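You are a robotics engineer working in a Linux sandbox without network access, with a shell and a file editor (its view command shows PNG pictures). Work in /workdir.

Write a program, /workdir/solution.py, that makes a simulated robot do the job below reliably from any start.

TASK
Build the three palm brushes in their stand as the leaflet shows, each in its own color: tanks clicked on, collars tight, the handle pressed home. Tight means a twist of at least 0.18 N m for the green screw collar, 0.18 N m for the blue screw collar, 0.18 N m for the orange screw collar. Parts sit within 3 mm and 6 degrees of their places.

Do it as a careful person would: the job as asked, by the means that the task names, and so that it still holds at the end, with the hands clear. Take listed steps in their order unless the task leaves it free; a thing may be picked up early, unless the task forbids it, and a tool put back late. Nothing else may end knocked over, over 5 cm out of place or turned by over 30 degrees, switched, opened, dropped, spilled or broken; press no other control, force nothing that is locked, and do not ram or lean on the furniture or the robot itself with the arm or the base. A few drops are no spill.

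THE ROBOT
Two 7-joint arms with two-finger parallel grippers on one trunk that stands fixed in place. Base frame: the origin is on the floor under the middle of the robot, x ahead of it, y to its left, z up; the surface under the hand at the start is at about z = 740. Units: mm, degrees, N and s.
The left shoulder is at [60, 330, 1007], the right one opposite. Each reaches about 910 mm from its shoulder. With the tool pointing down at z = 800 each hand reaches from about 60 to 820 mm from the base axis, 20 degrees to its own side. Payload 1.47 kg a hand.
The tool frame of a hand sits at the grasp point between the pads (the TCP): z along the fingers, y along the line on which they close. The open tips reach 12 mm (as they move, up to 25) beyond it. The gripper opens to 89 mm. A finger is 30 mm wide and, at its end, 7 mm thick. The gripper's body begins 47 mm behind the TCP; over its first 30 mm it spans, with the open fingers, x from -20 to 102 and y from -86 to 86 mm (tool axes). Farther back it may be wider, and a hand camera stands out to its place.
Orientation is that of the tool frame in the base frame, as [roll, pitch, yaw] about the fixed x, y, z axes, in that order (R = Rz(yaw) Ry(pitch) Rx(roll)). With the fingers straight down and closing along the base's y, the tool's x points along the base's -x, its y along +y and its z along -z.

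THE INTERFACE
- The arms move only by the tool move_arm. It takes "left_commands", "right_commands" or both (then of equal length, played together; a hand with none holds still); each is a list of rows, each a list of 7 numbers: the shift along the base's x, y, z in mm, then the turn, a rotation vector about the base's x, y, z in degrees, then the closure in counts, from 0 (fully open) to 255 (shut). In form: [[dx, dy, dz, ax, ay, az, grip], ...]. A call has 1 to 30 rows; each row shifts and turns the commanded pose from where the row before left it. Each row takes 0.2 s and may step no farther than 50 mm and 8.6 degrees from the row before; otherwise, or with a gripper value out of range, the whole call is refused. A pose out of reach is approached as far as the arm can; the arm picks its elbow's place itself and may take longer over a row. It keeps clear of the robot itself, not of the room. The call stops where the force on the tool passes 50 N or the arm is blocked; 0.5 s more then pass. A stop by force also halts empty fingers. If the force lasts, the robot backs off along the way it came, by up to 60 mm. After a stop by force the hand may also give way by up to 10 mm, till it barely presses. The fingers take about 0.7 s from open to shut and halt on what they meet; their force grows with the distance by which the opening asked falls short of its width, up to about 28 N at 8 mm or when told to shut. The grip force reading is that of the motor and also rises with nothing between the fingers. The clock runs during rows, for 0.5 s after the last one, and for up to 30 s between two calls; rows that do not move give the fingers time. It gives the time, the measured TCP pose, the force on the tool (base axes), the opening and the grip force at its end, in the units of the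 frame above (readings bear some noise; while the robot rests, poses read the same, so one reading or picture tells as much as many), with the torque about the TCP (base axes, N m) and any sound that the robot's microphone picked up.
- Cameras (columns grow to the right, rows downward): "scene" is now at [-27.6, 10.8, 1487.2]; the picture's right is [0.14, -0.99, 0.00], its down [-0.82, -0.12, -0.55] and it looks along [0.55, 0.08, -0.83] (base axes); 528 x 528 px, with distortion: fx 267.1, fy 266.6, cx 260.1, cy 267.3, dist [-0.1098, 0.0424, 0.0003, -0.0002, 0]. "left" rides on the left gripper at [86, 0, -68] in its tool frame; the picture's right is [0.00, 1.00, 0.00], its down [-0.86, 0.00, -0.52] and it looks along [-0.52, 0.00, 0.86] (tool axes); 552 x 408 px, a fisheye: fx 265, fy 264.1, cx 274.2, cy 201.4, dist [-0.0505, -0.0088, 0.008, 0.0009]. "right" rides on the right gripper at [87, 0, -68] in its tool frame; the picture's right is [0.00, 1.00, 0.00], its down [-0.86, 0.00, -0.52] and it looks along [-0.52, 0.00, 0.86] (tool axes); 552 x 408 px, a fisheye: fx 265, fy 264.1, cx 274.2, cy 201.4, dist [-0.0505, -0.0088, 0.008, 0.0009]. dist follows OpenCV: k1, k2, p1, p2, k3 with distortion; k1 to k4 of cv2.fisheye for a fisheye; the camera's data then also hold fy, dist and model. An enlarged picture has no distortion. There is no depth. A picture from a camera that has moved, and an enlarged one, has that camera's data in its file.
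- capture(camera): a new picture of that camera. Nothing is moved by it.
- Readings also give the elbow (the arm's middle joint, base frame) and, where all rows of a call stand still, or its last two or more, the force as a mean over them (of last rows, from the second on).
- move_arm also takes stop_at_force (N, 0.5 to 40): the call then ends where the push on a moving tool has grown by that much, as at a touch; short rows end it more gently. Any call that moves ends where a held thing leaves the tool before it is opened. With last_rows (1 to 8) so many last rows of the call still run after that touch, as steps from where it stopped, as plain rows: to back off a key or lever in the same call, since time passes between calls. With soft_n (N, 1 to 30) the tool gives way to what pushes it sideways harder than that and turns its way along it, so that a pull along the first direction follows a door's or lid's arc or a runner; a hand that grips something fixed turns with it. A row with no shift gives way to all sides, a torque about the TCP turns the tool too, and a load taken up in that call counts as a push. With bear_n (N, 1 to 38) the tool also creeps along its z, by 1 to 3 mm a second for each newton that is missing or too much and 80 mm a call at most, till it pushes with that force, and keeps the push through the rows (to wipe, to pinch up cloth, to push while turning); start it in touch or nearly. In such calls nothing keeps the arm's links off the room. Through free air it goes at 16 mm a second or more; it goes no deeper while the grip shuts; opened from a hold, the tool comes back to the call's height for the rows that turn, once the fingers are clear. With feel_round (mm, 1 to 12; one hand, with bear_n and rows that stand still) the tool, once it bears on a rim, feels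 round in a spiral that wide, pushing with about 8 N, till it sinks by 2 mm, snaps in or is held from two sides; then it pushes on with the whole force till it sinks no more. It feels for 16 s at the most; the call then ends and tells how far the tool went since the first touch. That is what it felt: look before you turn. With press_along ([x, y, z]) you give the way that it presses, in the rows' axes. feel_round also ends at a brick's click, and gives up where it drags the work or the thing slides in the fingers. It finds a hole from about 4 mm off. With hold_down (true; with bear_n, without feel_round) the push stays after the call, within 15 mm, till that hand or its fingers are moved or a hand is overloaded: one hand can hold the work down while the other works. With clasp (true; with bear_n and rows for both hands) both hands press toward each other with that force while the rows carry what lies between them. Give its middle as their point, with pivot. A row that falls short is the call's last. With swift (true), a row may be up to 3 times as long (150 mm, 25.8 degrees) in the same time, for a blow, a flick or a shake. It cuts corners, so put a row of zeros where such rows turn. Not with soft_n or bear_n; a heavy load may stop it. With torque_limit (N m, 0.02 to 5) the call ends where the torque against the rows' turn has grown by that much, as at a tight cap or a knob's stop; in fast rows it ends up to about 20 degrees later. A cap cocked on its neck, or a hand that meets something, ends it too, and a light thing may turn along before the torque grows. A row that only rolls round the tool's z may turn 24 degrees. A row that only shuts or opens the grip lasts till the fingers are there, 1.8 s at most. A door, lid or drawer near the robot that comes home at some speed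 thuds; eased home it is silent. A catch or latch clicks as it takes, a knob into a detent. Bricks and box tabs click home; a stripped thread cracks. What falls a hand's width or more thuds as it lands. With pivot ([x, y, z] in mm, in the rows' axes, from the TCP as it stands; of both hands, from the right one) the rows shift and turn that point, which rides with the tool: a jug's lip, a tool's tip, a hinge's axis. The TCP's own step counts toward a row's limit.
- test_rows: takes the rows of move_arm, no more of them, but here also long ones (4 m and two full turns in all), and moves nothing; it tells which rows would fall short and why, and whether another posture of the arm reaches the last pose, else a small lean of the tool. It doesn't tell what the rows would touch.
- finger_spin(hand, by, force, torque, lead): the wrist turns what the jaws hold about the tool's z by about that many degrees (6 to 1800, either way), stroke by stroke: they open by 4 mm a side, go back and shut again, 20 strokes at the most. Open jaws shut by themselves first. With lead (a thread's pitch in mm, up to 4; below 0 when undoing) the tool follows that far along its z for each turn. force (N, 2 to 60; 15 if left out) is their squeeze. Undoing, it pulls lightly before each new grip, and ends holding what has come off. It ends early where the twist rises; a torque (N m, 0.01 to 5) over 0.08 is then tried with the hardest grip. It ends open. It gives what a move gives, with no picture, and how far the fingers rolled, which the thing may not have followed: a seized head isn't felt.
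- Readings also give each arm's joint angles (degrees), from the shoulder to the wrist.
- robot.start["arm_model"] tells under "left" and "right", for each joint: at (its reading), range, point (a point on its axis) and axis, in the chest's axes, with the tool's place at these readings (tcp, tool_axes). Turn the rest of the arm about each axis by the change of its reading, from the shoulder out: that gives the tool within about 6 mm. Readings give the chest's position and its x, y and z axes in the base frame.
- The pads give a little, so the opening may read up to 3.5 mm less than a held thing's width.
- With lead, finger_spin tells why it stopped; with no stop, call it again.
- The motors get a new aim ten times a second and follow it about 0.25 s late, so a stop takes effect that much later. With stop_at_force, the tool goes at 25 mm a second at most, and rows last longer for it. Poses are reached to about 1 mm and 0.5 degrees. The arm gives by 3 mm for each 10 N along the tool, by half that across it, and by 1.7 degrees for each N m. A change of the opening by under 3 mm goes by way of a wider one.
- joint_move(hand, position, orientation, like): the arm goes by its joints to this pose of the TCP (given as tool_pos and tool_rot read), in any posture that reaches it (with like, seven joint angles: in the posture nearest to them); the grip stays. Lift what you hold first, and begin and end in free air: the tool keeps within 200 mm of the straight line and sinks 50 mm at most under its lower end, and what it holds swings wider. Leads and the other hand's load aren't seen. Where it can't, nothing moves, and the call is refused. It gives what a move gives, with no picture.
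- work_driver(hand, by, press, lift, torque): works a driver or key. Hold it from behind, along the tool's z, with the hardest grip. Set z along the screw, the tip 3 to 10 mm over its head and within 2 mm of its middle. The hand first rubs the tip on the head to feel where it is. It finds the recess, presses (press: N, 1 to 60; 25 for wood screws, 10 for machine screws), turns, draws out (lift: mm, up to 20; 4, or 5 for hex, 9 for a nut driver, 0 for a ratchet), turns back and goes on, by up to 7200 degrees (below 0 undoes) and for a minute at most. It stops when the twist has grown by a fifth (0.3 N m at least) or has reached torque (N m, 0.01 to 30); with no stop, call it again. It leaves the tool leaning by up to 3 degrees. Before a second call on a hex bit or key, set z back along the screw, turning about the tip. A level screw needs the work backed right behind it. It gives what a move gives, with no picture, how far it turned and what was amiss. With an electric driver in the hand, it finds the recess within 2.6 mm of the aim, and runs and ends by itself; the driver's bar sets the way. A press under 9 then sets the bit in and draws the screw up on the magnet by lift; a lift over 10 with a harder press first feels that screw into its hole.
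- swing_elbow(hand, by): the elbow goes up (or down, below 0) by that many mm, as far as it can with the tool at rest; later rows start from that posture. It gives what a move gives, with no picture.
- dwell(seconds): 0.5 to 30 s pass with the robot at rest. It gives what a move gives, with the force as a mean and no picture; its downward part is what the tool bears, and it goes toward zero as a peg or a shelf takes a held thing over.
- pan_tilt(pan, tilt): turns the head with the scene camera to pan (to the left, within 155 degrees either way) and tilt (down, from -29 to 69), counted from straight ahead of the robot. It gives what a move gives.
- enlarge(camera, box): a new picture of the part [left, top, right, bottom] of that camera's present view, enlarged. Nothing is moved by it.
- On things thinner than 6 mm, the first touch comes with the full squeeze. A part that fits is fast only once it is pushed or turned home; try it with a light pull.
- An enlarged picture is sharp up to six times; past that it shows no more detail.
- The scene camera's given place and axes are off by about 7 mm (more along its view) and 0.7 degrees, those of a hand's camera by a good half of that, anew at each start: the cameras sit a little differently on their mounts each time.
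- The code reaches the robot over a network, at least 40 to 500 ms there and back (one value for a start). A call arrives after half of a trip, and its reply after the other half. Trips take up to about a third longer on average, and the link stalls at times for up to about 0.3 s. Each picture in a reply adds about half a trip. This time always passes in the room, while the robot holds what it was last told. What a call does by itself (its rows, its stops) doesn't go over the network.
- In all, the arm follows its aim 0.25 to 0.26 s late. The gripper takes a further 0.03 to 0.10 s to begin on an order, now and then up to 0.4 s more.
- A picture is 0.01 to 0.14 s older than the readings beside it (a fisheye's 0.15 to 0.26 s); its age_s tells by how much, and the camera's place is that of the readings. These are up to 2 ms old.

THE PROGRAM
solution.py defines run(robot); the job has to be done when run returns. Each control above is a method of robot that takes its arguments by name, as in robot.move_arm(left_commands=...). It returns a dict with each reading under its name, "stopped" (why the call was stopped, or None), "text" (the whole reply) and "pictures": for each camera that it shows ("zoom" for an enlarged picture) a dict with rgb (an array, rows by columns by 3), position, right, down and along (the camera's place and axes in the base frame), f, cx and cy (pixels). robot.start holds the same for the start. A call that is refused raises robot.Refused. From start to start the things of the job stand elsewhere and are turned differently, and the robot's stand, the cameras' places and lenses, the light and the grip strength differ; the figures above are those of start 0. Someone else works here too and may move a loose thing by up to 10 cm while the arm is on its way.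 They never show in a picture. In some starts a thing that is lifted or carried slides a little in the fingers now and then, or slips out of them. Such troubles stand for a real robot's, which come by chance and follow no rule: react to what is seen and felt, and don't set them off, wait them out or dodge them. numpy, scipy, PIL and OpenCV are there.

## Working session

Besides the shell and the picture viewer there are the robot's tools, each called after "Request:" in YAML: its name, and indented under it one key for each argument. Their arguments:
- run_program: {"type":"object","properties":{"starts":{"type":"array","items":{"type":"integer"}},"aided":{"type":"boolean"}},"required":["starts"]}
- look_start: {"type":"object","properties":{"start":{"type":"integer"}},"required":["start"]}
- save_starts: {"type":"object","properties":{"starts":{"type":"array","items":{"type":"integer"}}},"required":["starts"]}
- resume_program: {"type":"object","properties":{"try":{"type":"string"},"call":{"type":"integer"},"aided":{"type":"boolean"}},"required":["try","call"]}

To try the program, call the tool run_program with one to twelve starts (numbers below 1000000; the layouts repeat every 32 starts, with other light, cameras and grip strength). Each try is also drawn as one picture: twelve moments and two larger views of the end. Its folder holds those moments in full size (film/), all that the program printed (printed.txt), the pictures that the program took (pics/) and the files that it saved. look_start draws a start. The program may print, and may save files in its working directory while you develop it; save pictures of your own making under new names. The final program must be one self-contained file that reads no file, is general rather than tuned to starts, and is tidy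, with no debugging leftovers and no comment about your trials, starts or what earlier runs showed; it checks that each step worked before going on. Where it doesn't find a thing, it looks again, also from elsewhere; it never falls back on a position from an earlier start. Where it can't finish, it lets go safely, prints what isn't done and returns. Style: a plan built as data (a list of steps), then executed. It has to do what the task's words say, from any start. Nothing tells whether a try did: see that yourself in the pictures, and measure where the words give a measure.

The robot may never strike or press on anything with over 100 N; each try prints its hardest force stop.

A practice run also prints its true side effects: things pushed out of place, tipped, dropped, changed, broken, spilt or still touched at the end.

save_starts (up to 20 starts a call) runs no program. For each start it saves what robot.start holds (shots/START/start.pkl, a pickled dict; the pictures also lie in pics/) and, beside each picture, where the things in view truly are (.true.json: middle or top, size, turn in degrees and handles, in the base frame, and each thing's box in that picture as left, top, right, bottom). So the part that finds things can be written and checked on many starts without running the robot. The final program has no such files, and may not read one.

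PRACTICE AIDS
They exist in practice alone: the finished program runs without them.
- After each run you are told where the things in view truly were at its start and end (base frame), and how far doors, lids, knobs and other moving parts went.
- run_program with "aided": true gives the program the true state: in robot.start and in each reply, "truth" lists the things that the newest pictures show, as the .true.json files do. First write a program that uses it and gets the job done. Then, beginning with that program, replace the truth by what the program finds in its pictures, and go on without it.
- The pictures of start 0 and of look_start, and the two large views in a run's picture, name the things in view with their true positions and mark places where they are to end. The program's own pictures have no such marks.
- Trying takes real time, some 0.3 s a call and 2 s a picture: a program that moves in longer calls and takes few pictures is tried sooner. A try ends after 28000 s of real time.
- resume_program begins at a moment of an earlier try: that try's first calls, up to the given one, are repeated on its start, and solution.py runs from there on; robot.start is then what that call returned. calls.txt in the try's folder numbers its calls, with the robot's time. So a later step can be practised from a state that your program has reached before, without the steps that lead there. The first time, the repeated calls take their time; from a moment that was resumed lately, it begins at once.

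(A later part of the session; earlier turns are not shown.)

```bash
cd /workdir && sed -n 160,186p src/h_plan.py; cat src/c1_shapes.py src/c2_kit.py
```

```text
            yield from cheapest_first(
                self.grasp(part, arm, axes, places, lacks + arm.effort(Frame(part.centre, axes)), width)
                for axes, places, lacks, width in ways if len(places) for arm in self.arms)

    def drags(self, part):
        """Ways to set the shut finger tips on top of a part and to drag it into the open."""
        things, blocks, _ = self.surroundings(part)
        walls = things + [ground for ground in self.bench.grounds() if ground.frame.p[2] + 18 > part.bottom]
        crest = part.corners[part.corners[:, 2] > part.corners[:, 2].max() - 0.5].mean(axis=0)

        def freedom(bearing):
            points = part.centre + np.linspace(0, DRAG * level(bearing), 8)
            return np.sqrt(np.clip(np.min([wall.distance(points) for wall in walls], axis=0), 0, 40)).sum()

        for bearing in sorted(self.bench.stand.yaw + np.arange(0, 360, 10), key=freedom, reverse=True)[:12]:
            way = DRAG * level(bearing)
            if beyond(self.bench.stand, part.centre + way, TABLE) > -40:
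                continue
            for lean, turn, y, arm in itertools.product((0, 30, 55), (0, 180), (0, 2.5, -2.5, 5, -5), self.arms):
                edge = np.sign(lean) * (13 if turn else -13)
                tool = Frame(crest, downward(bearing + turn, lean, bearing + 180)) @ Frame([edge, y, -tip_reach(0)])
                if (all(room_for(blocks, tool.shifted(share * way), 0, 0) > 0.8 for share in np.linspace(0, 1, 6))
                        and arm.reaches(standoff(tool), tool, tool.shifted(way), at_ease=True)):
                    yield Grasp(0, arm, tool, 0, 0, True, way)

    def goals(self, arm, purpose):
        """The ways to put down the part in a hand for a purpose: the cost, how it is let go and how it ends."""
# ------------------------------------------------------------------ shapes

Sight = namedtuple("Sight", "points tangents outward weights outer rimmed body bare")


class Lathe:
    """A closed profile of (radius, height), swept round the z axis or round a rectangle."""

    SIDES, GRID = 48, 5

    def __init__(self, profile, at=(0.0, 0.0), stretch=(0.0, 0.0), drawn=True, painted=True):
        self.profile, self.at, self.stretch = vec(*profile), vec(*at, 0), vec(*stretch)
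        self.drawn, self.painted = drawn, painted and drawn
        turns = (np.arange(self.SIDES) + 0.5) * 2 * np.pi / self.SIDES
        around = np.c_[np.cos(turns), np.sin(turns)]
        self.rings = self.at + [np.c_[r * around + (r > 0) * np.sign(around) * stretch, np.full(self.SIDES, h)]
                                for r, h in profile]
        fine = np.zeros((self.profile.max(axis=0)[::-1] * self.GRID + 4).astype(int), np.uint8)
        corners = np.round((self.profile * self.GRID + [0, 1]) * 16).astype(np.int32)
        self.section = cv2.fillPoly(fine, [corners], 1, shift=4) > 0
        self.filled = np.maximum.accumulate(self.section[:, ::-1], axis=1)[:, ::-1]

    def contains(self, points, filled=False):
        flat = np.maximum(np.abs(points[..., :2] - self.at[:2]) - self.stretch, 0)
        rows, columns = self.section.shape
        r = np.minimum(np.hypot(flat[..., 0], flat[..., 1]) * self.GRID + 0.5, columns - 1)
        h = np.clip(points[..., 2] * self.GRID + 1.5, 0, rows - 1)
        return (self.filled if filled else self.section)[h.astype(int), r.astype(int)]

    def blocks(self, frame, margin):
        """Obstacles that enclose the piece: one for its widest stretch and one for the rest."""
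        r, h = self.profile.T
        wide = r > r.max() - 2.8
        for radius, heights in ((r.max(), h[wide]), (r[~wide].max(), h)):
            half = [*self.stretch + radius] if self.stretch.any() else [radius]
            middle = self.at + UP * (heights.min() + heights.max()) / 2
            yield Block(frame @ Frame(middle), vec(*half, np.ptp(heights) / 2) + margin)

    @cached_property
    def faces(self):
        """The four corners and the normal of each face."""
        a, d = self.rings, np.roll(self.rings, -1, axis=0)
        b, c = np.roll(a, -1, axis=1), np.roll(d, -1, axis=1)
        return a, b, c, d, unit(np.cross(c - a, d - b))

    def edges(self, spacing):
        """Points along the edges, each with the edge's direction and both faces' normals."""
        a, b, _, d, normals = self.faces
        found = []
        for start, end, other in ((a, b, np.roll(normals, 1, axis=0)), (d, a, np.roll(normals, 1, axis=1))):
            for p, q, m, n in zip(*(v.reshape(-1, 3) for v in (start, end, other, normals))):
                length = norm(q - p)
                if length > 0.1 and m.any() and n.any() and m @ n < 0.9999:
                    count = int(np.ceil(length / spacing))
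                    found += [[*(p + (q - p) * (i + 0.5) / count), *(q - p) / length, *m, *n,
                               length / count, self.painted] for i in range(count)]
        return np.array(found)

    def surface(self, spacing):
        """Points spread evenly over the faces, each with its normal."""
        a, b, c, d, normals = (v.reshape(-1, 3) for v in self.faces)
        areas = np.cumsum(norm(np.cross(c - a, d - b), axis=1) / 2)
        face = np.searchsorted(areas, np.arange(0.5, areas[-1], spacing ** 2))
        share = 0.15 + 0.7 * (np.arange(len(face))[:, None] * 0.618 % 1)
        points = ((a + b)[face] * share + (c + d)[face] * (1 - share)) / 2
        return np.c_[points, normals[face], np.full(len(face), self.painted)]


class Shape:
    """A rigid body made of lathes, and the edges that a camera sees of it."""

    def __init__(self, *pieces):
        self.pieces = pieces
        self.corners = np.vstack([piece.rings[:, ::2].reshape(-1, 3) for piece in pieces])
        self.height = self.corners[:, 2].max()
        self.radius = norm(self.corners[:, :2], axis=1).max()
        self.middle = UP * self.height / 2
        self.bound = norm(self.corners - self.middle, axis=1).max()
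        self.round = not any(piece.at.any() or piece.stretch.any() for piece in pieces)
        self.spacing = min(3.0, self.bound / 10)
        self.sights = {}

    @cached_property
    def edges(self):
        return np.vstack([piece.edges(self.spacing) for piece in self.pieces if piece.drawn])

    @cached_property
    def surface(self):
        return np.vstack([piece.surface(2.5 * self.spacing) for piece in self.pieces])

    def blocked(self, points, eye, through=False):
        """Whether the shape lies between each point and the eye, or anywhere on that line."""
        steps = np.arange(-2 * self.bound * through, 2 * self.bound, self.spacing / 3)
        probes = points[:, None] + unit(eye - points)[:, None] * steps[:, None]
        return np.any([piece.contains(probes, through).any(axis=1) for piece in self.pieces
                       if piece.drawn or not through], axis=0)

    def sight(self, eye):
        """The edges and the surface that show from a point in the shape's frame."""
        key = (*np.round(unit(eye - self.middle) * 30), round(25 * self.bound / norm(eye - self.middle)))
        if key not in self.sights:
            self.sights[key] = self.trace(eye)
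        return self.sights[key]

    def trace(self, eye):
        points, tangents, m, n, lengths, painted = np.split(self.edges, [3, 6, 9, 12, 13], axis=1)
        facing = np.sum([np.sum((eye - points) * normal, axis=1) > 0 for normal in (m, n)], axis=0)
        contour = (facing == 1) & (np.sum(np.cross(n, m) * tangents, axis=1) > 0)
        bend = 1 - np.sum(m * n, axis=1)
        seen = np.flatnonzero(contour | (facing == 2) & (bend > 0.1))
        seen = seen[~self.blocked(points[seen] + 0.35 * unit(m + n)[seen], eye)]
        points, tangents = points[seen], tangents[seen]
        outward = unit(np.cross(tangents, eye - points))
        outward *= np.where(np.sum(outward * (m + n)[seen], axis=1, keepdims=True) < 0, -1, 1)
        outer = contour[seen]
        outer[contour[seen]] = ~self.blocked((points + 0.6 * outward)[outer], eye, through=True)
        weights = lengths[seen, 0] * np.select([outer, contour[seen]], [1, 0.6], 0.3 * np.minimum(bend[seen], 1))
        skin = self.surface[np.sum(unit(eye - self.surface[:, :3]) * self.surface[:, 3:6], axis=1) > 0.15]
        skin = skin[~self.blocked(skin[:, :3] + 0.4 * skin[:, 3:6], eye)]
        return Sight(points, tangents, outward, weights / weights.sum(), outer, outer & (painted[seen, 0] > 0),
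                     skin[skin[:, 6] > 0, :3], skin[skin[:, 6] == 0, :3])
# ------------------------------------------------------------------ the kit

SHAPES = {
    "head": Shape(
        Lathe([(0, 0), (24, 0), (24, 16), (0, 16)], drawn=False),
        Lathe([(4.6, 16), (26, 16), (27, 17), (27, 29), (26, 30), (19.5, 30), (19.5, 35), (18.5, 36),
               (14, 36), (14, 30), (5.6, 30), (4.6, 29)])),
    "valve": Shape(Lathe([(0, 0), (3, 0), (4, 1), (4, 10), (7, 10), (7, 20.5), (5.5, 22), (0, 22)])),
    "tank": Shape(Lathe([(21, 0), (22.5, 0), (23.5, 1), (23.5, 37), (22.5, 38), (18.6, 38), (18.6, 47), (17.5, 48),
                         (13, 48), (13, 38), (5.4, 38), (4.6, 37.2), (4.6, 30), (20, 30), (20, 1)])),
    "plunger": Shape(Lathe([(0, 0), (3, 0), (4, 1), (4, 24), (9, 24), (9, 38.5), (7.5, 40), (0, 40)])),
    "button": Shape(Lathe([(10.5, 0), (17.9, 0), (17.9, 3), (12.9, 3), (12.9, 13), (10.9, 16), (3, 18), (0, 18),
                           (0, 12), (10.5, 12)])),
    "collar": Shape(Lathe([(20, 0), (25.3, 0), (25.3, 13.5), (23, 16), (13.8, 16), (13.8, 13), (20, 13)])),
    "handle": Shape(
        Lathe([(0, 112), (0.3, 112), (2.8, 113.2), (4, 116), (4, 126), (2.8, 128.8), (0.3, 130), (0, 130)],
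              stretch=(50, 4)),
        *(Lathe([(0, 0), (3, 0), (4, 1), (4, 113), (0, 113)], (x, 0), painted=False) for x in HANDLE_LEGS)),
    "stand": Shape(
        Lathe([(0, 0), (0.8, 0), (3, 2.2), (3, 7.8), (0.8, 10), (0, 10)], PLATE.centre, np.subtract(PLATE.half, 3)),
        *(Lathe([(4.4, 10), (8.5, 10), (8.5, 24), (5.6, 24), (4.4, 22.8)], (SOCKET_X, y)) for y in HANDLE_LEGS)),
}

Band = namedtuple("Band", "low high width")
Fitting = namedtuple("Fitting", [
    "bands",    # where the pads may grip it
    "seat",     # the height of its bottom when it is in
    "mouth",    # that height when it is about to enter
    "free",     # from how far up the fingers can reach it when it is in
    "shows",    # from how far up it can be seen then
    "drop",     # how far it may slide in by itself
    "push",     # how far past its seat the hand aims, to press it there
    "force",    # the push at which the hand stops
    "snaps",    # whether it is heard to snap home
], defaults=[False])
FITTINGS = {
    "head": Fitting([Band(17, 29, 54)], PLATE_Z, PLATE_Z + 10, 12, 0, 0, 1.2, 8),
    "valve": Fitting([Band(10, 20.5, 14)], PLATE_Z + 20, PLATE_Z + 30, 16, 10, 3.5, 0, 8),
    "tank": Fitting([Band(1, 37, 47)], PLATE_Z + 30, PLATE_Z + 36, 4, 0, 0, 4, 15, True),
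    "plunger": Fitting([Band(24, 38.5, 18)], PLATE_Z + 44, PLATE_Z + 68, 34, 29, 6, 0, 8),
    "button": Fitting([Band(3, 13, 26), Band(0, 3, 36)], PLATE_Z + 78, PLATE_Z + 84, 0, 0, 0, 0.8, 7),
    "collar": Fitting([Band(0, 13.5, 50.6)], PLATE_Z + 73, PLATE_Z + 83, 1, 0, 0, 1.2, 7),
    "handle": Fitting([Band(115, 127, 16)], PLATE_Z, SOCKET_TOP, 100, 14, 0, 5, 18, True),
}


class Part:
    """A part of the kit. Its frame stands under its middle, z pointing up as it is built in."""

    def __init__(self, kind, color, frame, score=0.0, shows_from=None):
        self.kind, self.color, self.frame, self.score = kind, color, frame, score
        self.shows_from = shows_from    # set where it is among other parts: the height from which it shows
        self.shape, self.fitting = SHAPES[kind], FITTINGS.get(kind)
        self.paint = f"pale {color}" if kind == "tank" else color

    def __str__(self):
        return f"{self.color} {self.kind}"

    def at(self, frame):
        return Part(self.kind, self.color, frame, self.score, self.shows_from)

    def shifted(self, by):
        return self.at(self.frame.shifted(by))

    def showing_from(self, height):
        return Part(self.kind, self.color, self.frame, self.score, height)

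    def facing(self, y):
        """The same part, its frame turned about its axis so that y points about this way."""
        if not self.shape.round:
            y = self.frame.R[:, 1] * np.copysign(1, self.frame.R[:, 1] @ y)
        if abs(y @ self.frame.axis) > 0.9:
            return self
        x = unit(np.cross(y, self.frame.axis))
        return self.at(Frame(self.frame.p, np.array([x, np.cross(self.frame.axis, x), self.frame.axis]).T))

    @cached_property
    def centre(self):
        return self.frame.out(self.shape.middle)

    @cached_property
    def corners(self):
        return self.frame.out(self.shape.corners)

    @property
    def bottom(self):
        return self.corners[:, 2].min()

    @property
    def tilt(self):
        return angle(self.frame.axis, UP)

    @property
    def lies_flat(self):
        """Whether it would stay like this on level ground."""
        slender = self.shape.height > 2 * self.shape.radius
        return abs(self.tilt - 90) > 86 or slender and abs(self.tilt - 90) < 15

    def matches(self, other):
        return norm(self.centre - other.centre) < 3 and angle(self.frame.axis, other.frame.axis) < 8

    def overlaps(self, other):
        if not (self.shape.round and other.shape.round):
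            return False
        return norm(self.centre - other.centre) < 0.65 * (self.shape.radius + other.shape.radius) + 4

    def pieces(self):
        """The corners and the obstacles of each piece."""
        return [(self.frame.out(piece.rings.reshape(-1, 3)), list(piece.blocks(self.frame, 0)))
                for piece in self.shape.pieces]

    def blocks(self, margin=0.0):
        return [block for piece in self.shape.pieces for block in piece.blocks(self.frame, margin)]

    def balls(self):
        points = np.vstack([self.corners[::5], self.frame.out(self.shape.surface[::5, :3])])
        return np.c_[points, np.ones(len(points))]

    def sight(self, eye):
        """What a camera at this point sees of the part, in the base frame."""
        frame = self.frame
        if self.shape.round:
            frame = Frame(frame.p, frame.R @ spin(UP * heading(frame.into(eye))))
        sight = self.shape.sight(frame.into(eye))
        if self.shows_from is not None:
            sight = sight._replace(weights=sight.weights * (sight.points[:, 2] >= self.shows_from),
                                   body=sight.body[sight.body[:, 2] >= self.shows_from])
        return sight._replace(points=frame.out(sight.points), tangents=sight.tangents @ frame.R.T,
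                              outward=sight.outward @ frame.R.T, body=frame.out(sight.body),
                              bare=frame.out(sight.bare))
```

```bash
cd /workdir && cat src/d1_camera.py src/d2_stand.py
```

```text
# ------------------------------------------------------------------ cameras

# Hue, its tolerance, and the least and the greatest saturation. Tanks are pale.
PAINTS = {
    "red": (357, 12, 0.4, 1.1), "white": (0, 200, -0.1, 0.2), "wood": (35, 9, 0.3, 0.8),
    "green": (100, 25, 0.45, 1.1), "pale green": (92, 25, 0.15, 0.75),
    "blue": (217, 18, 0.45, 1.1), "pale blue": (213, 22, 0.14, 0.65),
    "orange": (22, 11, 0.6, 1.1), "pale orange": (27, 11, 0.25, 0.8),
}
TABLE_PAINTS = ("pale orange", "wood")
DIRECTIONS, MARGIN = 12, 65
CROSS = cv2.getStructuringElement(cv2.MORPH_CROSS, (3, 3))


class View:
    """An enlarged picture with the true frame of its camera."""

    def __init__(self, picture, camera, gains):
        self.camera = camera
        self.f, self.centre = picture["f"], vec(picture["cx"], picture["cy"])
        self.raw = np.asarray(picture["rgb"])
        self.gains = gains
        self.hidden = np.zeros(self.raw.shape[:2], np.uint8)
        self.paints = {}

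    @cached_property
    def rgb(self):
        balanced = self.raw.astype(np.float32) * (self.gains / self.gains.min()).astype(np.float32)
        return cv2.GaussianBlur(np.minimum(balanced / 255, 1), (0, 0), 0.8)

    @cached_property
    def hsv(self):
        return cv2.split(cv2.cvtColor(self.rgb, cv2.COLOR_RGB2HSV))

    def reduced(self, factor):
        """The same view with fewer pixels."""
        if factor > 0.8:
            return self
        size = round(len(self.raw) * factor)
        factor = size / len(self.raw)
        cx, cy = (self.centre + 0.5) * factor - 0.5
        rgb, hidden = (cv2.resize(image, None, fx=factor, fy=factor, interpolation=cv2.INTER_AREA)
                       for image in (self.raw, self.hidden))
        view = View(dict(rgb=rgb, f=self.f * factor, cx=cx, cy=cy), self.camera, self.gains)
        view.hidden = hidden
        return view

    def project(self, points):
        local = self.camera.into(points)
        return local[..., :2] / np.maximum(local[..., 2:], 1) * self.f + self.centre

    def rays(self, pixels):
        flat = (np.asarray(pixels, float) - self.centre) / self.f
        return unit(np.concatenate([flat, np.ones_like(flat[..., :1])], axis=-1)) @ self.camera.R.T

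    def hit(self, pixels, z):
        """Where the rays of these pixels meet the level z."""
        rays = self.rays(pixels)
        return self.camera.p + rays * (z - self.camera.p[2]) / np.minimum(rays[..., 2:], -1e-3)

    def scale(self, point):
        """Pixels per mm at a point."""
        return self.f / max(self.camera.into(point)[2], 20)

    def shows(self, pixels, border=3):
        rows, columns = self.hidden.shape
        inside = np.all((pixels >= border) & (pixels <= vec(columns, rows) - 1 - border), axis=-1)
        return inside & (sample(self.hidden, pixels) == 0)

    def hide(self, points, margin=3):
        """Leave out the part of the picture that the hull of these points covers."""
        cover(self.hidden, self.project(points), 255, margin)

    def hue_near(self, color, within):
        return np.abs(wrap(self.hsv[0] - PAINTS[color][0])) < within

    def paint(self, name):
        """From 0 to 1, how much each pixel looks like this paint."""
        if name not in self.paints:
            (hue, saturation, value), (middle, tolerance, low, high) = self.hsv, PAINTS[name]
            darkest = min(1.15 * np.quantile(value, 0.3), 0.8) if name == "white" else 0.08
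            self.paints[name] = (ramp(tolerance - np.abs(wrap(hue - middle)), 4) * ramp(value - darkest, 0.1)
                                 * ramp(saturation - low, 0.1) * ramp(high - saturation, 0.1))
        return self.paints[name]

    @cached_property
    def tone(self):
        """The picture on a scale where steps count alike in light and in shade."""
        return np.log(self.rgb + 0.15)

    @cached_property
    def gradient(self):
        """Strength and direction of the edge at each pixel."""
        dx, dy = (cv2.Sobel(self.tone, cv2.CV_32F, *order, scale=1 / 8) for order in ((1, 0), (0, 1)))
        xx, yy, xy = (np.sum(product, axis=2) for product in (dx * dx, dy * dy, dx * dy))
        return np.sqrt(np.hypot(xx - yy, 2 * xy)), np.arctan2(2 * xy, xx - yy) / 2

    @cached_property
    def grain(self):
        return max(0.012, 2.5 * float(np.median(self.gradient[0])))

    @cached_property
    def edge_maps(self):
        """For faint and for bold edges, and for each direction: whether one runs nearby, from 0 to 1."""
        strength, direction = self.gradient
        crest = strength / cv2.dilate(strength + 1e-6, np.ones((5, 5)))
        facing = [np.minimum(1.5 * crest, 1) * cv2.pow(np.cos(direction - np.pi * i / DIRECTIONS), 14)
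                  for i in range(DIRECTIONS)]
        return self.padded(*(cv2.dilate(way * strength ** 2 / (strength ** 2 + least ** 2), CROSS)
                             for least in (self.grain, self.grain + 0.02) for way in facing))

    @cached_property
    def shown_map(self):
        return self.padded(np.float32(1))

    def paint_map(self, name):
        if (name, MARGIN) not in self.paints:
            self.paints[name, MARGIN] = self.padded(self.paint(name))
        return self.paints[name, MARGIN]

    def padded(self, *layers):
        """Maps that are 0 where the picture is hidden, and in a margin round it."""
        return np.array([np.pad(layer * (self.hidden == 0), MARGIN) for layer in layers], np.float32)


def patches(maps, layers, pixels, span):
    """The values of padded maps round each pixel: every second one, span of them each way."""
    windows = np.lib.stride_tricks.sliding_window_view(maps, (4 * span + 1,) * 2, axis=(1, 2))[..., ::2, ::2]
    x, y = np.clip(np.round(pixels).astype(int) + MARGIN - 2 * span, 0, np.array(windows.shape[2:0:-1]) - 1).T
    return windows[layers, y, x].reshape(len(pixels), (2 * span + 1) ** 2)


def cover(image, pixels, value, margin):
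    """Fill the hull of these pixels, and a margin round it."""
    hull = cv2.convexHull(np.clip(pixels, -5000, 5000).astype(np.int32))
    cv2.fillConvexPoly(image, hull, value)
    cv2.polylines(image, [hull], True, value, 2 * margin + 1)


def ramp(x, width):
    return np.clip(x / width + 0.5, 0, 1).astype(np.float32)


def sample(image, pixels):
    """Bilinear values of an image at pixels of any shape."""
    pixels = np.asarray(pixels, np.float32)
    if pixels.size == 0:
        return np.zeros(pixels.shape[:-1] + image.shape[2:], image.dtype)
    grid = pixels.reshape(len(pixels) if pixels.ndim > 1 else 1, -1, 2)
    values = cv2.remap(image, grid, None, cv2.INTER_LINEAR, borderMode=cv2.BORDER_REPLICATE)
    return values.reshape(pixels.shape[:-1] + image.shape[2:])


class Eye:
    """A camera, with the correction of its given place and of its color cast."""

    def __init__(self, link, name, lens):
        self.link, self.name, self.lens = link, name, lens
        self.correction = Frame(np.zeros(3))    # in the camera's axes
        self.offset = np.zeros(3)               # in the base's axes
        self.gains = np.ones(3)

    @staticmethod
    def given(picture):
        axes = np.array([picture["right"], picture["down"], picture["along"]]).T
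        return Frame(picture["position"], Rotation.from_matrix(axes).as_matrix())

    def pixel(self, local):
        """Where points given in the camera's axes lie in its plain picture."""
        lens = self.lens
        flat = local[:, :2] / np.maximum(local[:, 2:], 1)
        r = np.maximum(norm(flat, axis=1, keepdims=True), 1e-9)
        k = lens.get("dist", np.zeros(4))
        if lens.get("model") == "fisheye":
            a = np.arctan(r)
            flat = flat / r * a * (1 + k[0] * a ** 2 + k[1] * a ** 4 + k[2] * a ** 6 + k[3] * a ** 8)
        else:
            flat = flat * (1 + k[0] * r ** 2 + k[1] * r ** 4)
        return flat * vec(lens["f"], lens.get("fy", lens["f"])) + vec(lens["cx"], lens["cy"])

    def look(self, camera, point, radius):
        """An enlarged view of what lies within radius of a point, the camera being about here."""
        local = camera.into(point)
        pixels = self.pixel(local + radius * np.array([[1, 0, 0], [-1, 0, 0], [0, 1, 0], [0, -1, 0]]))
        rows, columns = np.shape(self.lens["rgb"])[:2]
        low, high = pixels.min(axis=0), pixels.max(axis=0)
        half = np.clip((high - low).max() / 2, columns / 13, min(rows, columns) / 2)
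        middle = np.clip((low + high) / 2, half, vec(columns, rows) - half)
        box = np.r_[middle - half, middle + half].round().astype(int).tolist()
        picture = self.link("enlarge", camera=self.name, box=box)["pictures"]["zoom"]
        return View(picture, self.given(picture).shifted(self.offset) @ self.correction, self.gains)
# ------------------------------------------------------------------ the stand and calibration

Dot = namedtuple("Dot", "centre area rim")


class Stand(Frame):
    """The stand's frame. home is where it stood at first, which tells where the board and the table lie."""

    def __init__(self, frame, home=None):
        super().__init__(frame.p * vec(1, 1, 0), spin(UP * frame.yaw))
        self.home = home or Frame(self.p, self.R)

    def frame_of(self, surface):
        return self if surface is PLATE else self.home


def seat_place(color, order):
    return vec(0, SEAT_PITCH * (1 - order.index(color)), PLATE_Z)


def beyond(stand, points, surface):
    """How far points lie outside the outline of the table, the board or the plate."""
    return (np.abs(stand.frame_of(surface).into(points)[..., :2] - surface.centre) - surface.half).max(axis=-1)


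def grounds_near(stand, point, margin):
    """The heights of the surfaces that lie under a point, give or take a margin."""
    plate, board = beyond(stand, point, PLATE), beyond(stand, point, BOARD)
    return [z for z, there in ((PLATE_Z, plate <= margin), (BOARD_Z, board <= margin and plate >= -margin),
                               (TABLE_Z, board >= -margin)) if there]


def centre_and_area(rim):
    moments = cv2.moments((rim[:, :2] - rim[0, :2]).astype(np.float32))
    area = max(moments["m00"], 1e-6)
    return rim[0] + vec(moments["m10"] / area, moments["m01"] / area, 0), area


def dots_in(view, color):
    """Round patches of a color, of the size of a seat's dot, on a pale ground."""
    _, saturation, value = view.hsv
    chroma = saturation * value
    mask = (view.hue_near(color, 25) & (saturation > 0.33)).astype(np.uint8)
    count, labels, stats, _ = cv2.connectedComponentsWithStats(mask)
    for label in range(1, count):
        x, y, w, h, size = stats[label]
        if size < 60 or not view.shows(vec([x, y], [x + w, y + h]), 5).all():
            continue
        window = np.s_[y - 4:y + h + 4, x - 4:x + w + 4]
        patch = (labels[window] == label).astype(np.uint8)
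        near = cv2.dilate(patch, np.ones((7, 7), np.uint8))
        middle = (np.median(chroma[window][patch > 0]) + np.median(chroma[window][near == 0])) / 2
        fine = cv2.resize(chroma[window] * near, None, fx=4, fy=4) > middle
        outlines = cv2.findContours(fine.astype(np.uint8), cv2.RETR_EXTERNAL, cv2.CHAIN_APPROX_NONE)[0]
        if not outlines:
            continue
        rim = (max(outlines, key=len)[:, 0] + 0.5) / 4 - 0.5 + (x - 4, y - 4)
        on_plate = view.hit(rim, PLATE_Z)
        centre, area = centre_and_area(on_plate)
        if abs(area / DOT_AREA - 1) < 0.25 and norm(on_plate - centre, axis=1).std() < 1.0:
            yield Dot(centre, area, rim)


def stand_in(view):
    """The stand's frame and the colors of its seats from left to right, or None."""
    found = [[(color, dot.centre) for dot in dots_in(view, color)] for color in COLORS]
    for triple in itertools.product(*found):
        order, (left, middle, right) = zip(*sorted(triple, key=lambda dot: -dot[1][1]))
        if abs(norm(left - right) - 2 * SEAT_PITCH) < 10 and norm((left + right) / 2 - middle) < 4:
            return Stand(Frame(middle, spin(UP * (heading(left - right) - 90)))), order
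    return None


def rough_gains(view):
    """Factors for red, green and blue that make the less colorful half of a picture look grey."""
    colors = view.raw[::4, ::4].reshape(-1, 3) + 1.0
    colors = colors[(colors.max(axis=1) < 250) & (colors.min(axis=1) > 20)]
    ratios = colors.mean(axis=1, keepdims=True) / colors
    gains = np.median(ratios, axis=0)
    for _ in range(4):
        apart = norm(ratios - gains, axis=1)
        gains = np.median(ratios[apart <= np.median(apart)], axis=0)
    return gains


def grey_gains(view, stand):
    """Factors for red, green and blue that make the board look grey."""
    grid = stand.out(lattice(np.arange(-400, 400, 10), np.arange(-400, 400, 10), [BOARD_Z])[:, :3])
    pixels = view.project(grid[(beyond(stand, grid, BOARD) < -15) & (beyond(stand, grid, PLATE) > 20)])
    colors = sample(view.raw.astype(np.float32), pixels[view.shows(pixels)]) + 1
    return np.median(colors.mean(axis=1, keepdims=True) / colors, axis=0)


def solve_camera(views, stand, order, camera_doubt, stand_doubt):
    """A camera's correction, and the stand as the camera then sees it, from views of the dots."""
    seen = [(view, seat_place(color, order), view.rays(dot.rim) @ view.camera.R)
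            for view in views for color in order for dot in dots_in(view, color)
            if norm(dot.centre - stand.out(seat_place(color, order))) < 45]

    def unpack(x):
        return Frame(x[:3], spin(x[3:6])), stand @ Frame(x[6:9], spin(UP * x[9]))

    def misses(x):
        correction, frame = unpack(x)
        found = []
        for view, place, rays in seen:
            camera, place = view.camera @ correction, frame.out(place)
            rays = rays @ camera.R.T
            centre, _ = centre_and_area(camera.p + rays * (place[2] + 0.2 - camera.p[2]) / rays[:, 2:])
            found.append((centre - place)[:2] / 0.12)
        doubts = [camera_doubt] * 3 + [camera_doubt / 9] * 3 + [stand_doubt, stand_doubt, 0.3, stand_doubt]
        return np.r_[x / doubts, np.ravel(found)]

    if len(seen) < 2 * len(views):
        raise Trouble("too few of the stand's dots were seen")
    solved = least_squares(misses, np.zeros(10), lambda x: slopes(misses, x), loss="soft_l1", f_scale=2)
    if np.median(np.abs(solved.fun[10:])) > 3:
        raise Trouble("the views of the stand do not agree")
    correction, frame = unpack(solved.x)
    return correction, Stand(frame, Stand(frame) @ stand.inverse() @ stand.home)


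def slopes(function, x, step=0.02):
    here = function(x)
    return np.array([(function(x + step * axis) - here) / step for axis in np.eye(len(x))]).T


def solve_offset(tools, cameras):
    """The constant shift between the given places of a hand's camera and its tool's readings."""
    rows = [np.c_[tool.R, np.eye(3)] for tool in tools] + [np.c_[np.zeros((3, 3)), np.eye(3) * 0.3]]
    gaps = [camera.p - tool.p for tool, camera in zip(tools, cameras)] + [np.zeros(3)]
    return -np.linalg.lstsq(np.vstack(rows), np.concatenate(gaps), rcond=None)[0][3:]
```

```bash
cd /workdir && cat src/d3_fit.py src/d4_survey.py; cat dev/hook.py dev/trace.py dev/chaos.py
```

```text
# ------------------------------------------------------------------ fitting parts to pictures


def drawn(view, sight):
    """The pixels of the edge points, and the direction across each edge."""
    pixels = view.project(sight.points)
    along = unit(view.project(sight.points + sight.tangents * 0.1) - pixels)
    across = along[:, ::-1] * [1, -1]
    outward = view.project(sight.points + sight.outward * 0.1) - pixels
    return pixels, across * np.where(np.sum(across * outward, axis=1, keepdims=True) < 0, -1, 1)


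def nearest_edges(view, part, reach):
    """For the part's edge points, the lines in the picture on which they should lie."""
    sight = part.sight(view.camera.p)
    pixels, across = drawn(view, sight)
    span = max(reach * view.scale(part.centre), 2.0)
    steps = np.arange(-np.ceil(span) - 2, np.ceil(span) + 3)
    probes = pixels[:, None] + across[:, None] * steps[:, None]
    tone, paint = sample(view.tone, probes), sample(view.paint(part.paint), probes)
    strength = norm(tone[:, 2:] - tone[:, :-2], axis=2) / 2
    before, here, after = strength[:, :-2], strength[:, 1:-1], strength[:, 2:]
    leaving = (paint[:, :-4] - paint[:, 4:]) * sight.rimmed[:, None]
    merit = (np.sqrt(here) * (here >= before) * (here > after) * np.exp(leaving)
             * np.exp(-(steps[2:-2] / span) ** 2 * 1.5))
    best = np.arange(len(pixels)), merit.argmax(axis=1)
    before, here, after = before[best], here[best], after[best]
    offset = steps[2:-2][best[1]] + (after - before) / np.maximum(4 * here - 2 * before - 2 * after, 1e-6)
    weights = sight.weights * here ** 2 / (here ** 2 + view.grain ** 2) * view.shows(pixels)
    good = (merit[best] > 0) & (weights > 0)
    return sight.points[good], across[good], (np.sum(pixels * across, axis=1) + offset)[good], weights[good]


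def fit(view, part, *rules, reaches=(3, 2, 1.2, 0.7, 0.5)):
    """Move a part till its edges lie on those of the picture. Rules give further misses to keep small."""
    for reach in reaches:
        points, across, lines, weights = nearest_edges(view, part, reach)
        if len(points) < 8:
            break
        start, local, scale = part, part.frame.into(points), view.scale(part.centre)
        blur = max(0.5 / scale, 0.12)

        def moved(x):
            return start.at(start.frame.turned(x[3:], start.centre).shifted(x[:3]))

        def misses(x):
            there = moved(x)
            gaps = (np.sum(view.project(there.frame.out(local)) * across, axis=1) - lines) / scale
            return np.concatenate([gaps, x / 10] + [np.ravel(rule(there)) for rule in rules])

        here, slope, x = misses(np.zeros(6)), slopes(misses, np.zeros(6)), np.zeros(6)
        trust = np.ones(len(here))
        for softness in (1, 0.5, 0.3):
            gaps = (here + slope @ x)[:len(points)]
            trust[:len(points)] = 30 * weights / blur ** 2 / (1 + (gaps / max(softness * reach, blur)) ** 2) ** 2
            x = -np.linalg.solve(slope.T * trust @ slope, slope.T * trust @ here)
        part = moved(x)
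    return part


def scores(view, part, span=0):
    """From 0 to 1, how well the part matches when shifted by up to span steps of two pixels each way."""
    sight = part.sight(view.camera.p)
    pixels, across = drawn(view, sight)
    facing = np.arctan2(across[:, 1], across[:, 0])

    def share(maps, spots, unseen, weights=1.0, layers=0):
        weights = np.ones(len(spots), np.float32) * np.float32(weights)
        weights /= np.maximum(weights.sum(axis=-1, keepdims=True), 1e-9)
        shown = weights @ patches(view.shown_map, 0, spots, span)
        missing = 0.3 * (1 - shown)
        return (weights @ patches(maps, layers, spots, span) + missing * unseen) / (shown + missing)

    layers = np.round(facing / np.pi * DIRECTIONS).astype(int) % DIRECTIONS + DIRECTIONS * sight.outer
    sectors = np.cos(facing - np.arange(4)[:, None] * np.pi / 4) ** 4
    edges = share(view.edge_maps, pixels, 0.2, sectors * sight.weights, layers)
    paint = view.paint_map(part.paint)
    body = share(paint, view.project(sight.body), 0.7)
    score = (edges.mean(axis=0) + edges.min(axis=0)) / 2 * (0.2 + 0.8 * np.minimum(body / 0.75, 1))
    if part.shows_from is None and part.paint not in TABLE_PAINTS:  # its paint must end where it ends
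        rim = pixels + across * max(2.5, 1.5 * view.scale(part.centre))
        bare = len(sight.bare) / (len(sight.bare) + len(sight.body))
        score *= 1 - 0.6 * share(paint, rim[sight.rimmed], 0, sight.weights[sight.rimmed])
        score *= 1 - bare * share(paint, view.project(sight.bare), 0)
    return score


def pointing(axis, within):
    return lambda part: np.degrees(part.frame.axis - axis) / within


def bottom_at(z, within=0.1):
    return lambda part: (part.bottom - z) / within


def scored(view, part):
    part.score = float(scores(view, part)[0])
    return part


def slid(view, part, pixel, bottom):
    """The part with its middle on a pixel's ray and its lowest point at a height."""
    above = part.centre[2] - part.bottom
    return part.shifted(view.hit(pixel, bottom + above) - part.centre)


def best_shift(view, part, within):
    """The part moved on its level, by up to within mm, to where it matches best."""
    span = min(int(within * view.scale(part.centre) / 2) + 1, MARGIN // 4)
    found = scores(view, part, span)
    shift = 2 * (vec(*divmod(found.argmax(), 2 * span + 1))[::-1] - span)
    part = slid(view, part, view.project(part.centre) + shift, part.bottom)
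    part.score = found.max()
    return part


def coarse(view, shape, point):
    return view.reduced(max(32 / shape.bound, 0.9) / view.scale(point))


ATTITUDES = [Frame.along(np.zeros(3), spin(level(360 * i / count) * tilt) @ UP)
             for tilt, count in ((0, 1), (180, 1), (22, 8), (42, 12), (66, 12), (90, 24), (114, 12),
                                 (138, 10), (158, 6))
             for i in range(count)]


def search(view, kind, color, pixel, stand, raised=0.0, guesses=()):
    """The pose in which a part at about this pixel matches best. It may be raised to a given height."""
    point = view.hit(pixel, max(BOARD_Z, raised) + SHAPES[kind].height / 2)
    small = coarse(view, SHAPES[kind], point)
    tries = []
    for frame in [*ATTITUDES, *guesses]:
        part = Part(kind, color, frame, shows_from=0 if raised else None)
        ground = min(grounds_near(stand, point, 0 if part.lies_flat else part.shape.bound))
        tries.append(best_shift(small, slid(view, part, pixel, max(ground, raised)), 0.6 * part.shape.bound))
    best = sorted(tries, key=lambda part: -part.score)[:6]
    if best[0].score < 0.3:
        return best[0]
    return max((settle(view, small, part, stand) for part in {tries[0], *best} if part.score > 0.7 * best[0].score),
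               key=lambda part: part.score)


def can_rest(part, ground, stand, margin):
    """Whether the ground lies under the part's foot, and nothing higher is in the part's way."""
    heights = part.corners[:, 2]
    sunk = any(np.any((beyond(stand, part.corners, surface) < -margin) & (heights < surface.top - 4))
               for surface in (BOARD, PLATE))
    return not sunk and ground in grounds_near(stand, part.corners[heights < ground + 1.5].mean(axis=0), margin)


def settle(view, small, part, stand):
    """Fit a loose part, first freely and then resting on the ground that is under it."""
    level_rules = [pointing(part.frame.axis, 0.1)] if abs(part.frame.axis[2]) > 0.9999 else []
    rough = bottom_at(part.bottom, 8)
    part = fit(small, part, rough, *level_rules, reaches=(4, 3, 2, 1))
    part = fit(view, part, rough, *level_rules, reaches=(1.5, 0.7))
    scale, bottom = view.scale(part.centre), part.bottom
    doubt = 3 + 0.6 * view.f / scale ** 2 / part.shape.bound
    for ground in sorted((TABLE_Z, BOARD_Z, PLATE_Z), key=lambda z: abs(z - bottom)):
        there = slid(view, part, view.project(part.centre), ground)
        if abs(ground - bottom) < doubt and can_rest(there, ground, stand, 1.5 + 3 / scale):
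            part = fit(view, there, bottom_at(ground), *level_rules, reaches=(0.8, 0.5))
            propped = len(grounds_near(stand, part.centre, part.shape.bound)) > 1
            scored(view, part).score += 0.05 * len(level_rules) - 0.06 * (not part.lies_flat and not propped)
            return part
    scored(view, part).score -= 0.08
    return part


def track(view, part, within, *rules):
    """Fit a part that is known to lie about so, up to within mm off."""
    small = coarse(view, part.shape, part.centre)
    part = fit(small, best_shift(small, part, within), *rules, reaches=(3, 1.5))
    return scored(view, fit(view, part, *rules, reaches=(1.5, 0.8, 0.5)))


def in_fingers(view, tool, part):
    """Fit a held part, which may have slid or turned between the pads."""
    x, y, z = tool.R.T
    part, small = part.showing_from(0), coarse(view, part.shape, part.centre)

    def between(there):
        flat = 0 if there.shape.round else there.frame.R[:, 0] @ y
        return (there.centre - tool.p) @ y / 0.7, np.degrees(there.frame.axis @ y) / 0.7, np.degrees(flat) / 0.5

    def unmoved(way):
        return lambda there: ((there.centre - part.centre) @ unit(way) / 0.12,
                              *np.degrees(there.frame.axis - part.frame.axis) / 0.7)

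    def fitted(start, *rules):
        rough = fit(small, start, between, *rules)
        return scored(view, fit(view, rough, between, *rules, reaches=(1.2, 0.7, 0.5)))

    found = fitted(part, unmoved(view.camera.p - part.centre))
    if norm(found.centre - part.centre) > 1.2:      # then it has most likely slid straight down
        found = fitted(found, unmoved(np.cross(y, UP)))
    starts = [scored(small, part.at(part.frame.turned(y * turn, tool.p + 15 * z).shifted(x * across + z * along)))
              for turn in range(-20, 21, 10) for across in range(-9, 10, 3) for along in range(-6, 13, 3)]
    starts.sort(key=lambda start: -start.score)
    free = max(map(fitted, [found] + starts[:4]), key=lambda there: there.score)
    depth = abs((free.centre - found.centre) @ unit(view.camera.p - part.centre)) / part.shape.bound
    return (free if free.score > found.score + 0.05 + 0.33 * depth else found).showing_from(None)
# ------------------------------------------------------------------ finding things

# Grades for the score of a fit; the lowest is enough for a part that is seen where it was expected.
CONFIRMED, SEEN, LIKELY, SURE = 0.42, 0.48, 0.58, 0.72


def leaflet_in(view, stand):
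    """The leaflet's frame: origin in the middle of its foot, y along the foot, z up its face."""
    width, height = LEAFLET_SIZE
    foot, side = np.linspace(-0.47, 0.47, 24) * width, np.linspace(0.04, 0.45, 8) * height
    rim = vec(*[(0, y, 0) for y in foot], *[(0, s * width / 2, z) for s in (-1, 1) for z in side])
    inward = vec(*[(0, 0, 1) for _ in foot], *[(0, -s, 0) for s in (-1, 1) for _ in side])
    pale = view.rgb.min(axis=2)

    def frame(place):
        return stand @ Frame([*place[:2], TABLE_Z], spin(UP * place[2]) @ spin([0, LEAFLET_LEAN, 0]))

    def contrast(place, gap):
        inside, outside = (sample(pale, view.project(frame(place).out(rim + s * inward))) for s in (gap, -gap))
        return np.clip((inside - outside) / (inside + outside + 0.02), -0.25, 0.25).mean()

    best = vec(230, 0, 0)
    for step, counts in ((16, (7, 18, 6)), (6, (3, 3, 3)), (2.5, (2, 2, 2))):
        places = itertools.product(*(range(-count, count + 1) for count in counts))
        best = max((best + vec(*place) * step * [1, 1, 0.25] for place in places),
                   key=lambda place: contrast(place, step))
    return frame(best) if contrast(best, 4) > 0.1 else None


def clues(view, paint, stand):
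    """From 0 to 1, where in the picture it is worth searching for a part with this paint."""
    rows, columns = view.hidden.shape
    points = view.hit(np.mgrid[:columns, :rows].T, BOARD_Z + 8)
    off_table, off_board = (beyond(stand, points, surface) for surface in (TABLE, BOARD))
    found = view.paint(paint) * (off_table < 15) * (view.hidden == 0)
    if paint in TABLE_PAINTS:   # on the table only sharp edges tell
        sharp = cv2.erode(found, np.ones((7, 7))) * ramp(view.gradient[0] - view.grain - 0.03, 0.02)
        found = found * np.maximum(cv2.dilate(sharp * (off_table < -18), np.ones((9, 9))), off_board < -15)
    if paint == "white":        # only small bright patches tell
        size = int(26 * view.scale(points[rows // 2, columns // 2]))
        value = view.hsv[2]
        ground = cv2.morphologyEx(value, cv2.MORPH_OPEN, np.ones((size, size)))
        found = found * ramp(value / (ground + 0.01) - 1.2, 0.2)
    return found.astype(np.float32)


def parts_in(views, wanted, stand):
    """The wanted parts, given as pairs of kind and color, as far as the views show them."""
    models = [Part(kind, color, None) for kind, color in sorted(set(wanted))]
    paints = sorted({model.paint for model in models}, key=lambda paint: ("pale" in paint, paint))
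    found = []
    for paint, view in itertools.product(paints, views):
        alike = [model for model in models if model.paint == paint]
        scale = view.scale(view.hit(vec(*view.hidden.shape[::-1]) / 2, BOARD_Z))
        radius = int(0.6 * scale * min(model.shape.radius for model in alike)) + 1
        left = clues(view, paint, stand)
        for _ in range(8):
            for part in found:
                if part.score > SURE:
                    cover(left, view.project(part.corners), 0, 3)
            _, most, _, pixel = cv2.minMaxLoc(cv2.GaussianBlur(left, (0, 0), radius))
            if most < 0.25:
                break
            cv2.circle(left, pixel, 2 * radius, 0, -1)
            found += [search(view, model.kind, model.color, vec(*pixel), stand) for model in alike]
    return sort_out([part for part in found if part.score > SEEN], wanted)


def sort_out(sightings, wanted):
    """The best sightings: no more of a part than are wanted, and no two in one place."""
    wanted, parts = list(wanted), []
    for part in sorted(sightings, key=lambda part: -part.score):
        if (part.kind, part.color) in wanted and not any(part.overlaps(other) for other in parts):
            wanted.remove((part.kind, part.color))
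            parts.append(part)
    return parts


# ---- dev hook
import pickle as _pk, time as _tm, builtins as _bi, traceback as _tb
_T0=_tm.time(); _LINK=[]
def log(*a):
    with open('out.txt','a') as f, np.printoptions(precision=1,suppress=True,linewidth=200):
        l=_LINK[0] if _LINK else None
        _bi.print(f"#{getattr(l,'n',0)} {l.readings['clock'] if l else 0:.0f}s/{_tm.time()-_T0:.0f}",*[round(float(x),2) if isinstance(x,(float,np.floating)) else x for x in a],file=f)
_call=Link.__call__
def _logged(self,control,**k):
    if not _LINK: _LINK.append(self)
    t=_tm.time(); r=_call(self,control,**k); self.n=getattr(self,'n',0)+1
    with open('calls.pkl','ab') as f: _pk.dump(dict(n=self.n,name=control,args=k,dt=_tm.time()-t,t=t-_T0,r={a:b for a,b in r.items() if a!='pictures'}),f)
    ex=[l for l in r['text'].split('\n') if l.startswith('heard') or 'out of reach' in l or 'fall short' in l]
    if r['stopped'] and 'as was asked' not in r['stopped']: ex.append(r['stopped'])
    if ex: log('   !',ex)
    return r
Link.__call__=_logged
def keep(view,tag,**extra):
    n=_LINK[0].n
    with open('views.pkl','ab') as f:
        _pk.dump(dict(n=n,tag=tag,png=cv2.imencode('.png',view.raw)[1],f=view.f,c=view.centre,p=view.camera.p,R=view.camera.R,gains=view.gains,hidden=cv2.imencode('.png',view.hidden)[1],truth=_LINK[0].readings.get('truth'),**extra),f)

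# ---- dev trace
import os as _os
_TRUTH={}
def _plain(o):
    if isinstance(o,Frame): return ('F',o.p,o.R)
    if isinstance(o,Part): return ('P',o.kind,o.color,_plain(o.frame),float(o.score),o.shows_from)
    if isinstance(o,list): return [_plain(x) for x in o]
    if isinstance(o,dict): return {k:_plain(x) for k,x in o.items()}
    return o
def _rich(o):
    if isinstance(o,tuple) and o and isinstance(o[0],str) and o[0]=='F': return Frame(*o[1:])
    if isinstance(o,tuple) and o and isinstance(o[0],str) and o[0]=='P': return Part(o[1],o[2],_rich(o[3]),*o[4:])
    if isinstance(o,list): return [_rich(x) for x in o]
    if isinstance(o,dict): return {k:_rich(x) for k,x in o.items()}
    return o
def _kc(t):
    n=t['name'].split(); k=n[-1]; return k,{'valve':'red','plunger':'white','handle':'wood'}.get(k,n[0])
def _d(p):
    if p is None: return 'None'
    s=f"{p} {p.score:.2f} [{p.centre[0]:.1f} {p.centre[1]:.1f} {p.centre[2]:.1f}] t{p.tilt:.1f}"
    T=[t for t in _TRUTH.get('last') or [] if _kc(t)==(p.kind,p.color)]
    if T:
        t=min(T,key=lambda t:norm(p.centre-t['centre'])); e=p.centre-t['centre']; s+=f" (err {e[0]:.1f} {e[1]:.1f} {e[2]:.1f} t{t['tilt']})"
    return s
_c2=Link.__call__
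def _c3(self,control,**k):
    r=_c2(self,control,**k)
    if 'truth' in r: _TRUTH['last']=r['truth']
    return r
Link.__call__=_c3
def print(*a): log('PRINT',*a); a[0].startswith(('All','Not')) and _bi.print(a[0][:80])
_LAST=[]
_look=Eye.look
def _l(self,*a): v=_look(self,*a); v.n=_LINK[0].n; _LAST.append(v); return v
Eye.look=_l
def _flush(tag,**extra):
    for v in _LAST:
        with open('views.pkl','ab') as f:
            _pk.dump(dict(n=v.n,tag=tag,png=cv2.imencode('.png',v.raw)[1],f=v.f,c=v.centre,p=v.camera.p,R=v.camera.R,gains=v.gains,hidden=cv2.imencode('.png',v.hidden)[1],truth=_TRUTH.get('last'),bench=_JOB[0].bench and _plain(vars(_JOB[0].bench)),**_plain(extra)),f)
    _LAST.clear()
def _wrap(owner,name,after):
    f=getattr(owner,name) if owner else globals()[name]
    def w(*a,**k):
        t=_tm.process_time()
        try: r=f(*a,**k)
        except Trouble as e: after(None,*a); raise
        after(r,*a); return r
    setattr(owner,name,w) if owner else globals().__setitem__(name,w)
_wrap(Scout,'examine',lambda r,s,arm,p,*_:(log(' examine',arm.side,_d(r),'moved',r and norm(r.centre-p.centre),r and angle(r.frame.axis,p.frame.axis)),_flush('examine',part=p,found=r)))
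_wrap(Scout,'seated',lambda r,s,v,p,*_:(log(' seated',bool(r),_d(_TRUTH['track']),'off',_TRUTH['track'].centre-p.centre,'free',_TRUTH['fit'].centre[2]-p.centre[2],_TRUTH['fit'].tilt),_flush('seated',part=p,found=_TRUTH['track'])))
_wrap(Scout,'find_askew',lambda r,s,seat:(log(' askew',r,r and _d(s.bench.loose[-1])),_flush('askew',part=seat)))
_wrap(None,'fit',lambda r,*a:_TRUTH.update(fit=r))
_wrap(None,'track',lambda r,*a:_TRUTH.update(track=r))
_wrap(None,'in_fingers',lambda r,v,tool,p:(log(' held',_d(r),'slid',(r.centre-p.centre)@tool.R,swing(p.frame.axis,r.frame.axis)@tool.R),_flush('held',part=p,found=r,tool=tool)))
_wrap(Scout,'calibrate',lambda r,s,side:(log(' cal',s.bench.stand.p,s.bench.stand.yaw),_flush('cal')))
_wrap(Scout,'find_stand',lambda r,s:_flush('stand'))
_wrap(Scout,'calibrate_head',lambda r,s:_flush('calhead'))
_wrap(Scout,'add_missing',lambda r,s,*a:(r and log(' found',len(r),'missing',s.bench.missing()),_flush('survey')))
_wrap(Scout,'survey',lambda r,s,*a:log(' survey','; '.join(_d(p) for p in s.bench.loose if p.tilt>5 or p.score<.7)))
_wrap(Job,'grip',lambda r,s,p,g:log(' grip',g.arm.side,f"lean {angle(g.tool.axis,-UP):.0f} skew {angle(g.tool.axis,-p.frame.axis):.0f} cost {g.cost:.0f} w {g.arm.opening} f {g.arm.reading('gripper_force')}"))
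_wrap(Job,'insert',lambda r,s,arm,tool,fe:log(' insert',fe and 'feel' or '',r,arm.tool.p-tool.p,'F',arm.force,f"lean {angle(tool.axis,-UP):.0f}"))
_wrap(Job,'set_down',lambda r,s,arm,tool:log(' set_down',r,arm.tool.p-tool.p,'F',arm.force,f"lean {angle(tool.axis,-UP):.0f}"))
_wrap(Job,'drag',lambda r,s,p,g:log(' drag',_d(p),g.way,g.arm.side,f'lean {angle(g.tool.axis,-UP):.0f}'))
_wrap(Job,'set_aside',lambda r,s,arm:log(' set_aside',arm.tool.p))
_wrap(Scout,'follow_stand',lambda r,s:(log(' stand',_TRUTH['track'].score,_TRUTH['track'].frame.p,_TRUTH['track'].frame.yaw,'using',s.bench.stand.p,'home',s.bench.stand.home.p),_flush('follow',found=_TRUTH['track'])))
_wrap(Job,'hold_tank',lambda r,s,arm,tool:log(' hold',arm.side,arm.opening,arm.joints,arm.force))
_wrap(Arm,'roll',lambda r,a,by,*_:by<0 and log(' roll',by,a.tool.p,a.force,a.twist,a.joints,[(t['centre'][2],t['yaw'],t['tilt']) for t in _TRUTH.get('last') or [] if norm(a.tool.p-t['centre'])<50 and _kc(t)[0] in('collar','tank')]))
_JOB=[]
def _save(job,name):
    st=dict(bench=job.bench and vars(job.bench),mirages=job.scout.mirages,name=name,done=[str(s) for s in job.done],eyes=[[e.correction,e.offset,e.gains] for e in [a.eye for a in job.arms]+[job.scout.head]],arms=[[a.aim,a.closure,a.load,a.mount] for a in job.arms])

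    with open('states.pkl','ab') as f: _pk.dump((getattr(job.link,'n',0),_plain(st)),f)
_init=Job.__init__
def _i(self,robot):
    st=None
    if robot.start['clock']>0:
        run,n=open('/workdir/dev/resume.txt').read().split(); first=_pk.load(open(f'/workdir/runs/{run}/first.pkl','rb')); robot.start['pictures']=first['pictures']
        with open(f'/workdir/runs/{run}/states.pkl','rb') as h:
            while not st or st[0]!=int(n): st=_pk.load(h)
        st=_rich(st[1])
    _pk.dump(dict(robot.start),open('first.pkl','wb'))
    _init(self,robot); _JOB.append(self); _LINK.append(self.link)
    if st:
        self.link.n=int(n); self.scout.bench=Bench(None,None,None); vars(self.bench).update(st['bench']); self.bench.clicked={b:True for k,b in st['bench']['built'] if k=='tank'}; self.bench.stand=Stand(self.bench.stand); self.scout.mirages=st['mirages']; self.done={s for s in PLAN if str(s) in st['done']}
        for e,x in zip([a.eye for a in self.arms]+[self.scout.head],st['eyes']): e.correction,e.offset,e.gains=x
        for a,x in zip(self.arms,st['arms']): a.aim,a.closure,a.load,a.mount=x
Job.__init__=_i
_do=Job.do
def _d2(self,step):
    log('STEP',str(step),f'cpu {_tm.process_time():.0f}'); _save(self,str(step)); return _do(self,step)
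Job.do=_d2


# ---- dev chaos: practice drops
_RNG=[]; _N=[0]
_tr=Arm.travel
def _chaos(self,route,still=3):
    if not _RNG: _RNG.append(np.random.default_rng(int(abs(self.link.robot.start['right_tool_pos'][0])*10)+CHAOS_SEED))
    rng=_RNG[0]
    if self.load is not None and route.posture is None and self.load.kind in CHAOS_KINDS and _N[0]<CHAOS_MAX and rng.random()<CHAOS_P:
        _N[0]+=1; k=rng.integers(1,min(len(route.last),7 if rng.random()<.7 else 99)+1); w=self.opening
        pre=self.commands(route.last[:k+2][:30]); rows=pre[self.side+'_commands']
        for row in rows[k-1:]: row[6]=int(252-2.83*(w+8))
        self.link('move_arm',swift=True,**pre); self.aim=self.tool; self.shut()
        log(' CHAOS dropped',self.load,'row',k,'of',len(route.last),self.tool.p,self.opening)
        raise Trouble('chaos')
    return _tr(self,route,still)
Arm.travel=_chaos
CHAOS_SEED,CHAOS_P,CHAOS_MAX,CHAOS_KINDS=1,.33,9,STACK
PLAN[:]=PLAN[:26]
```

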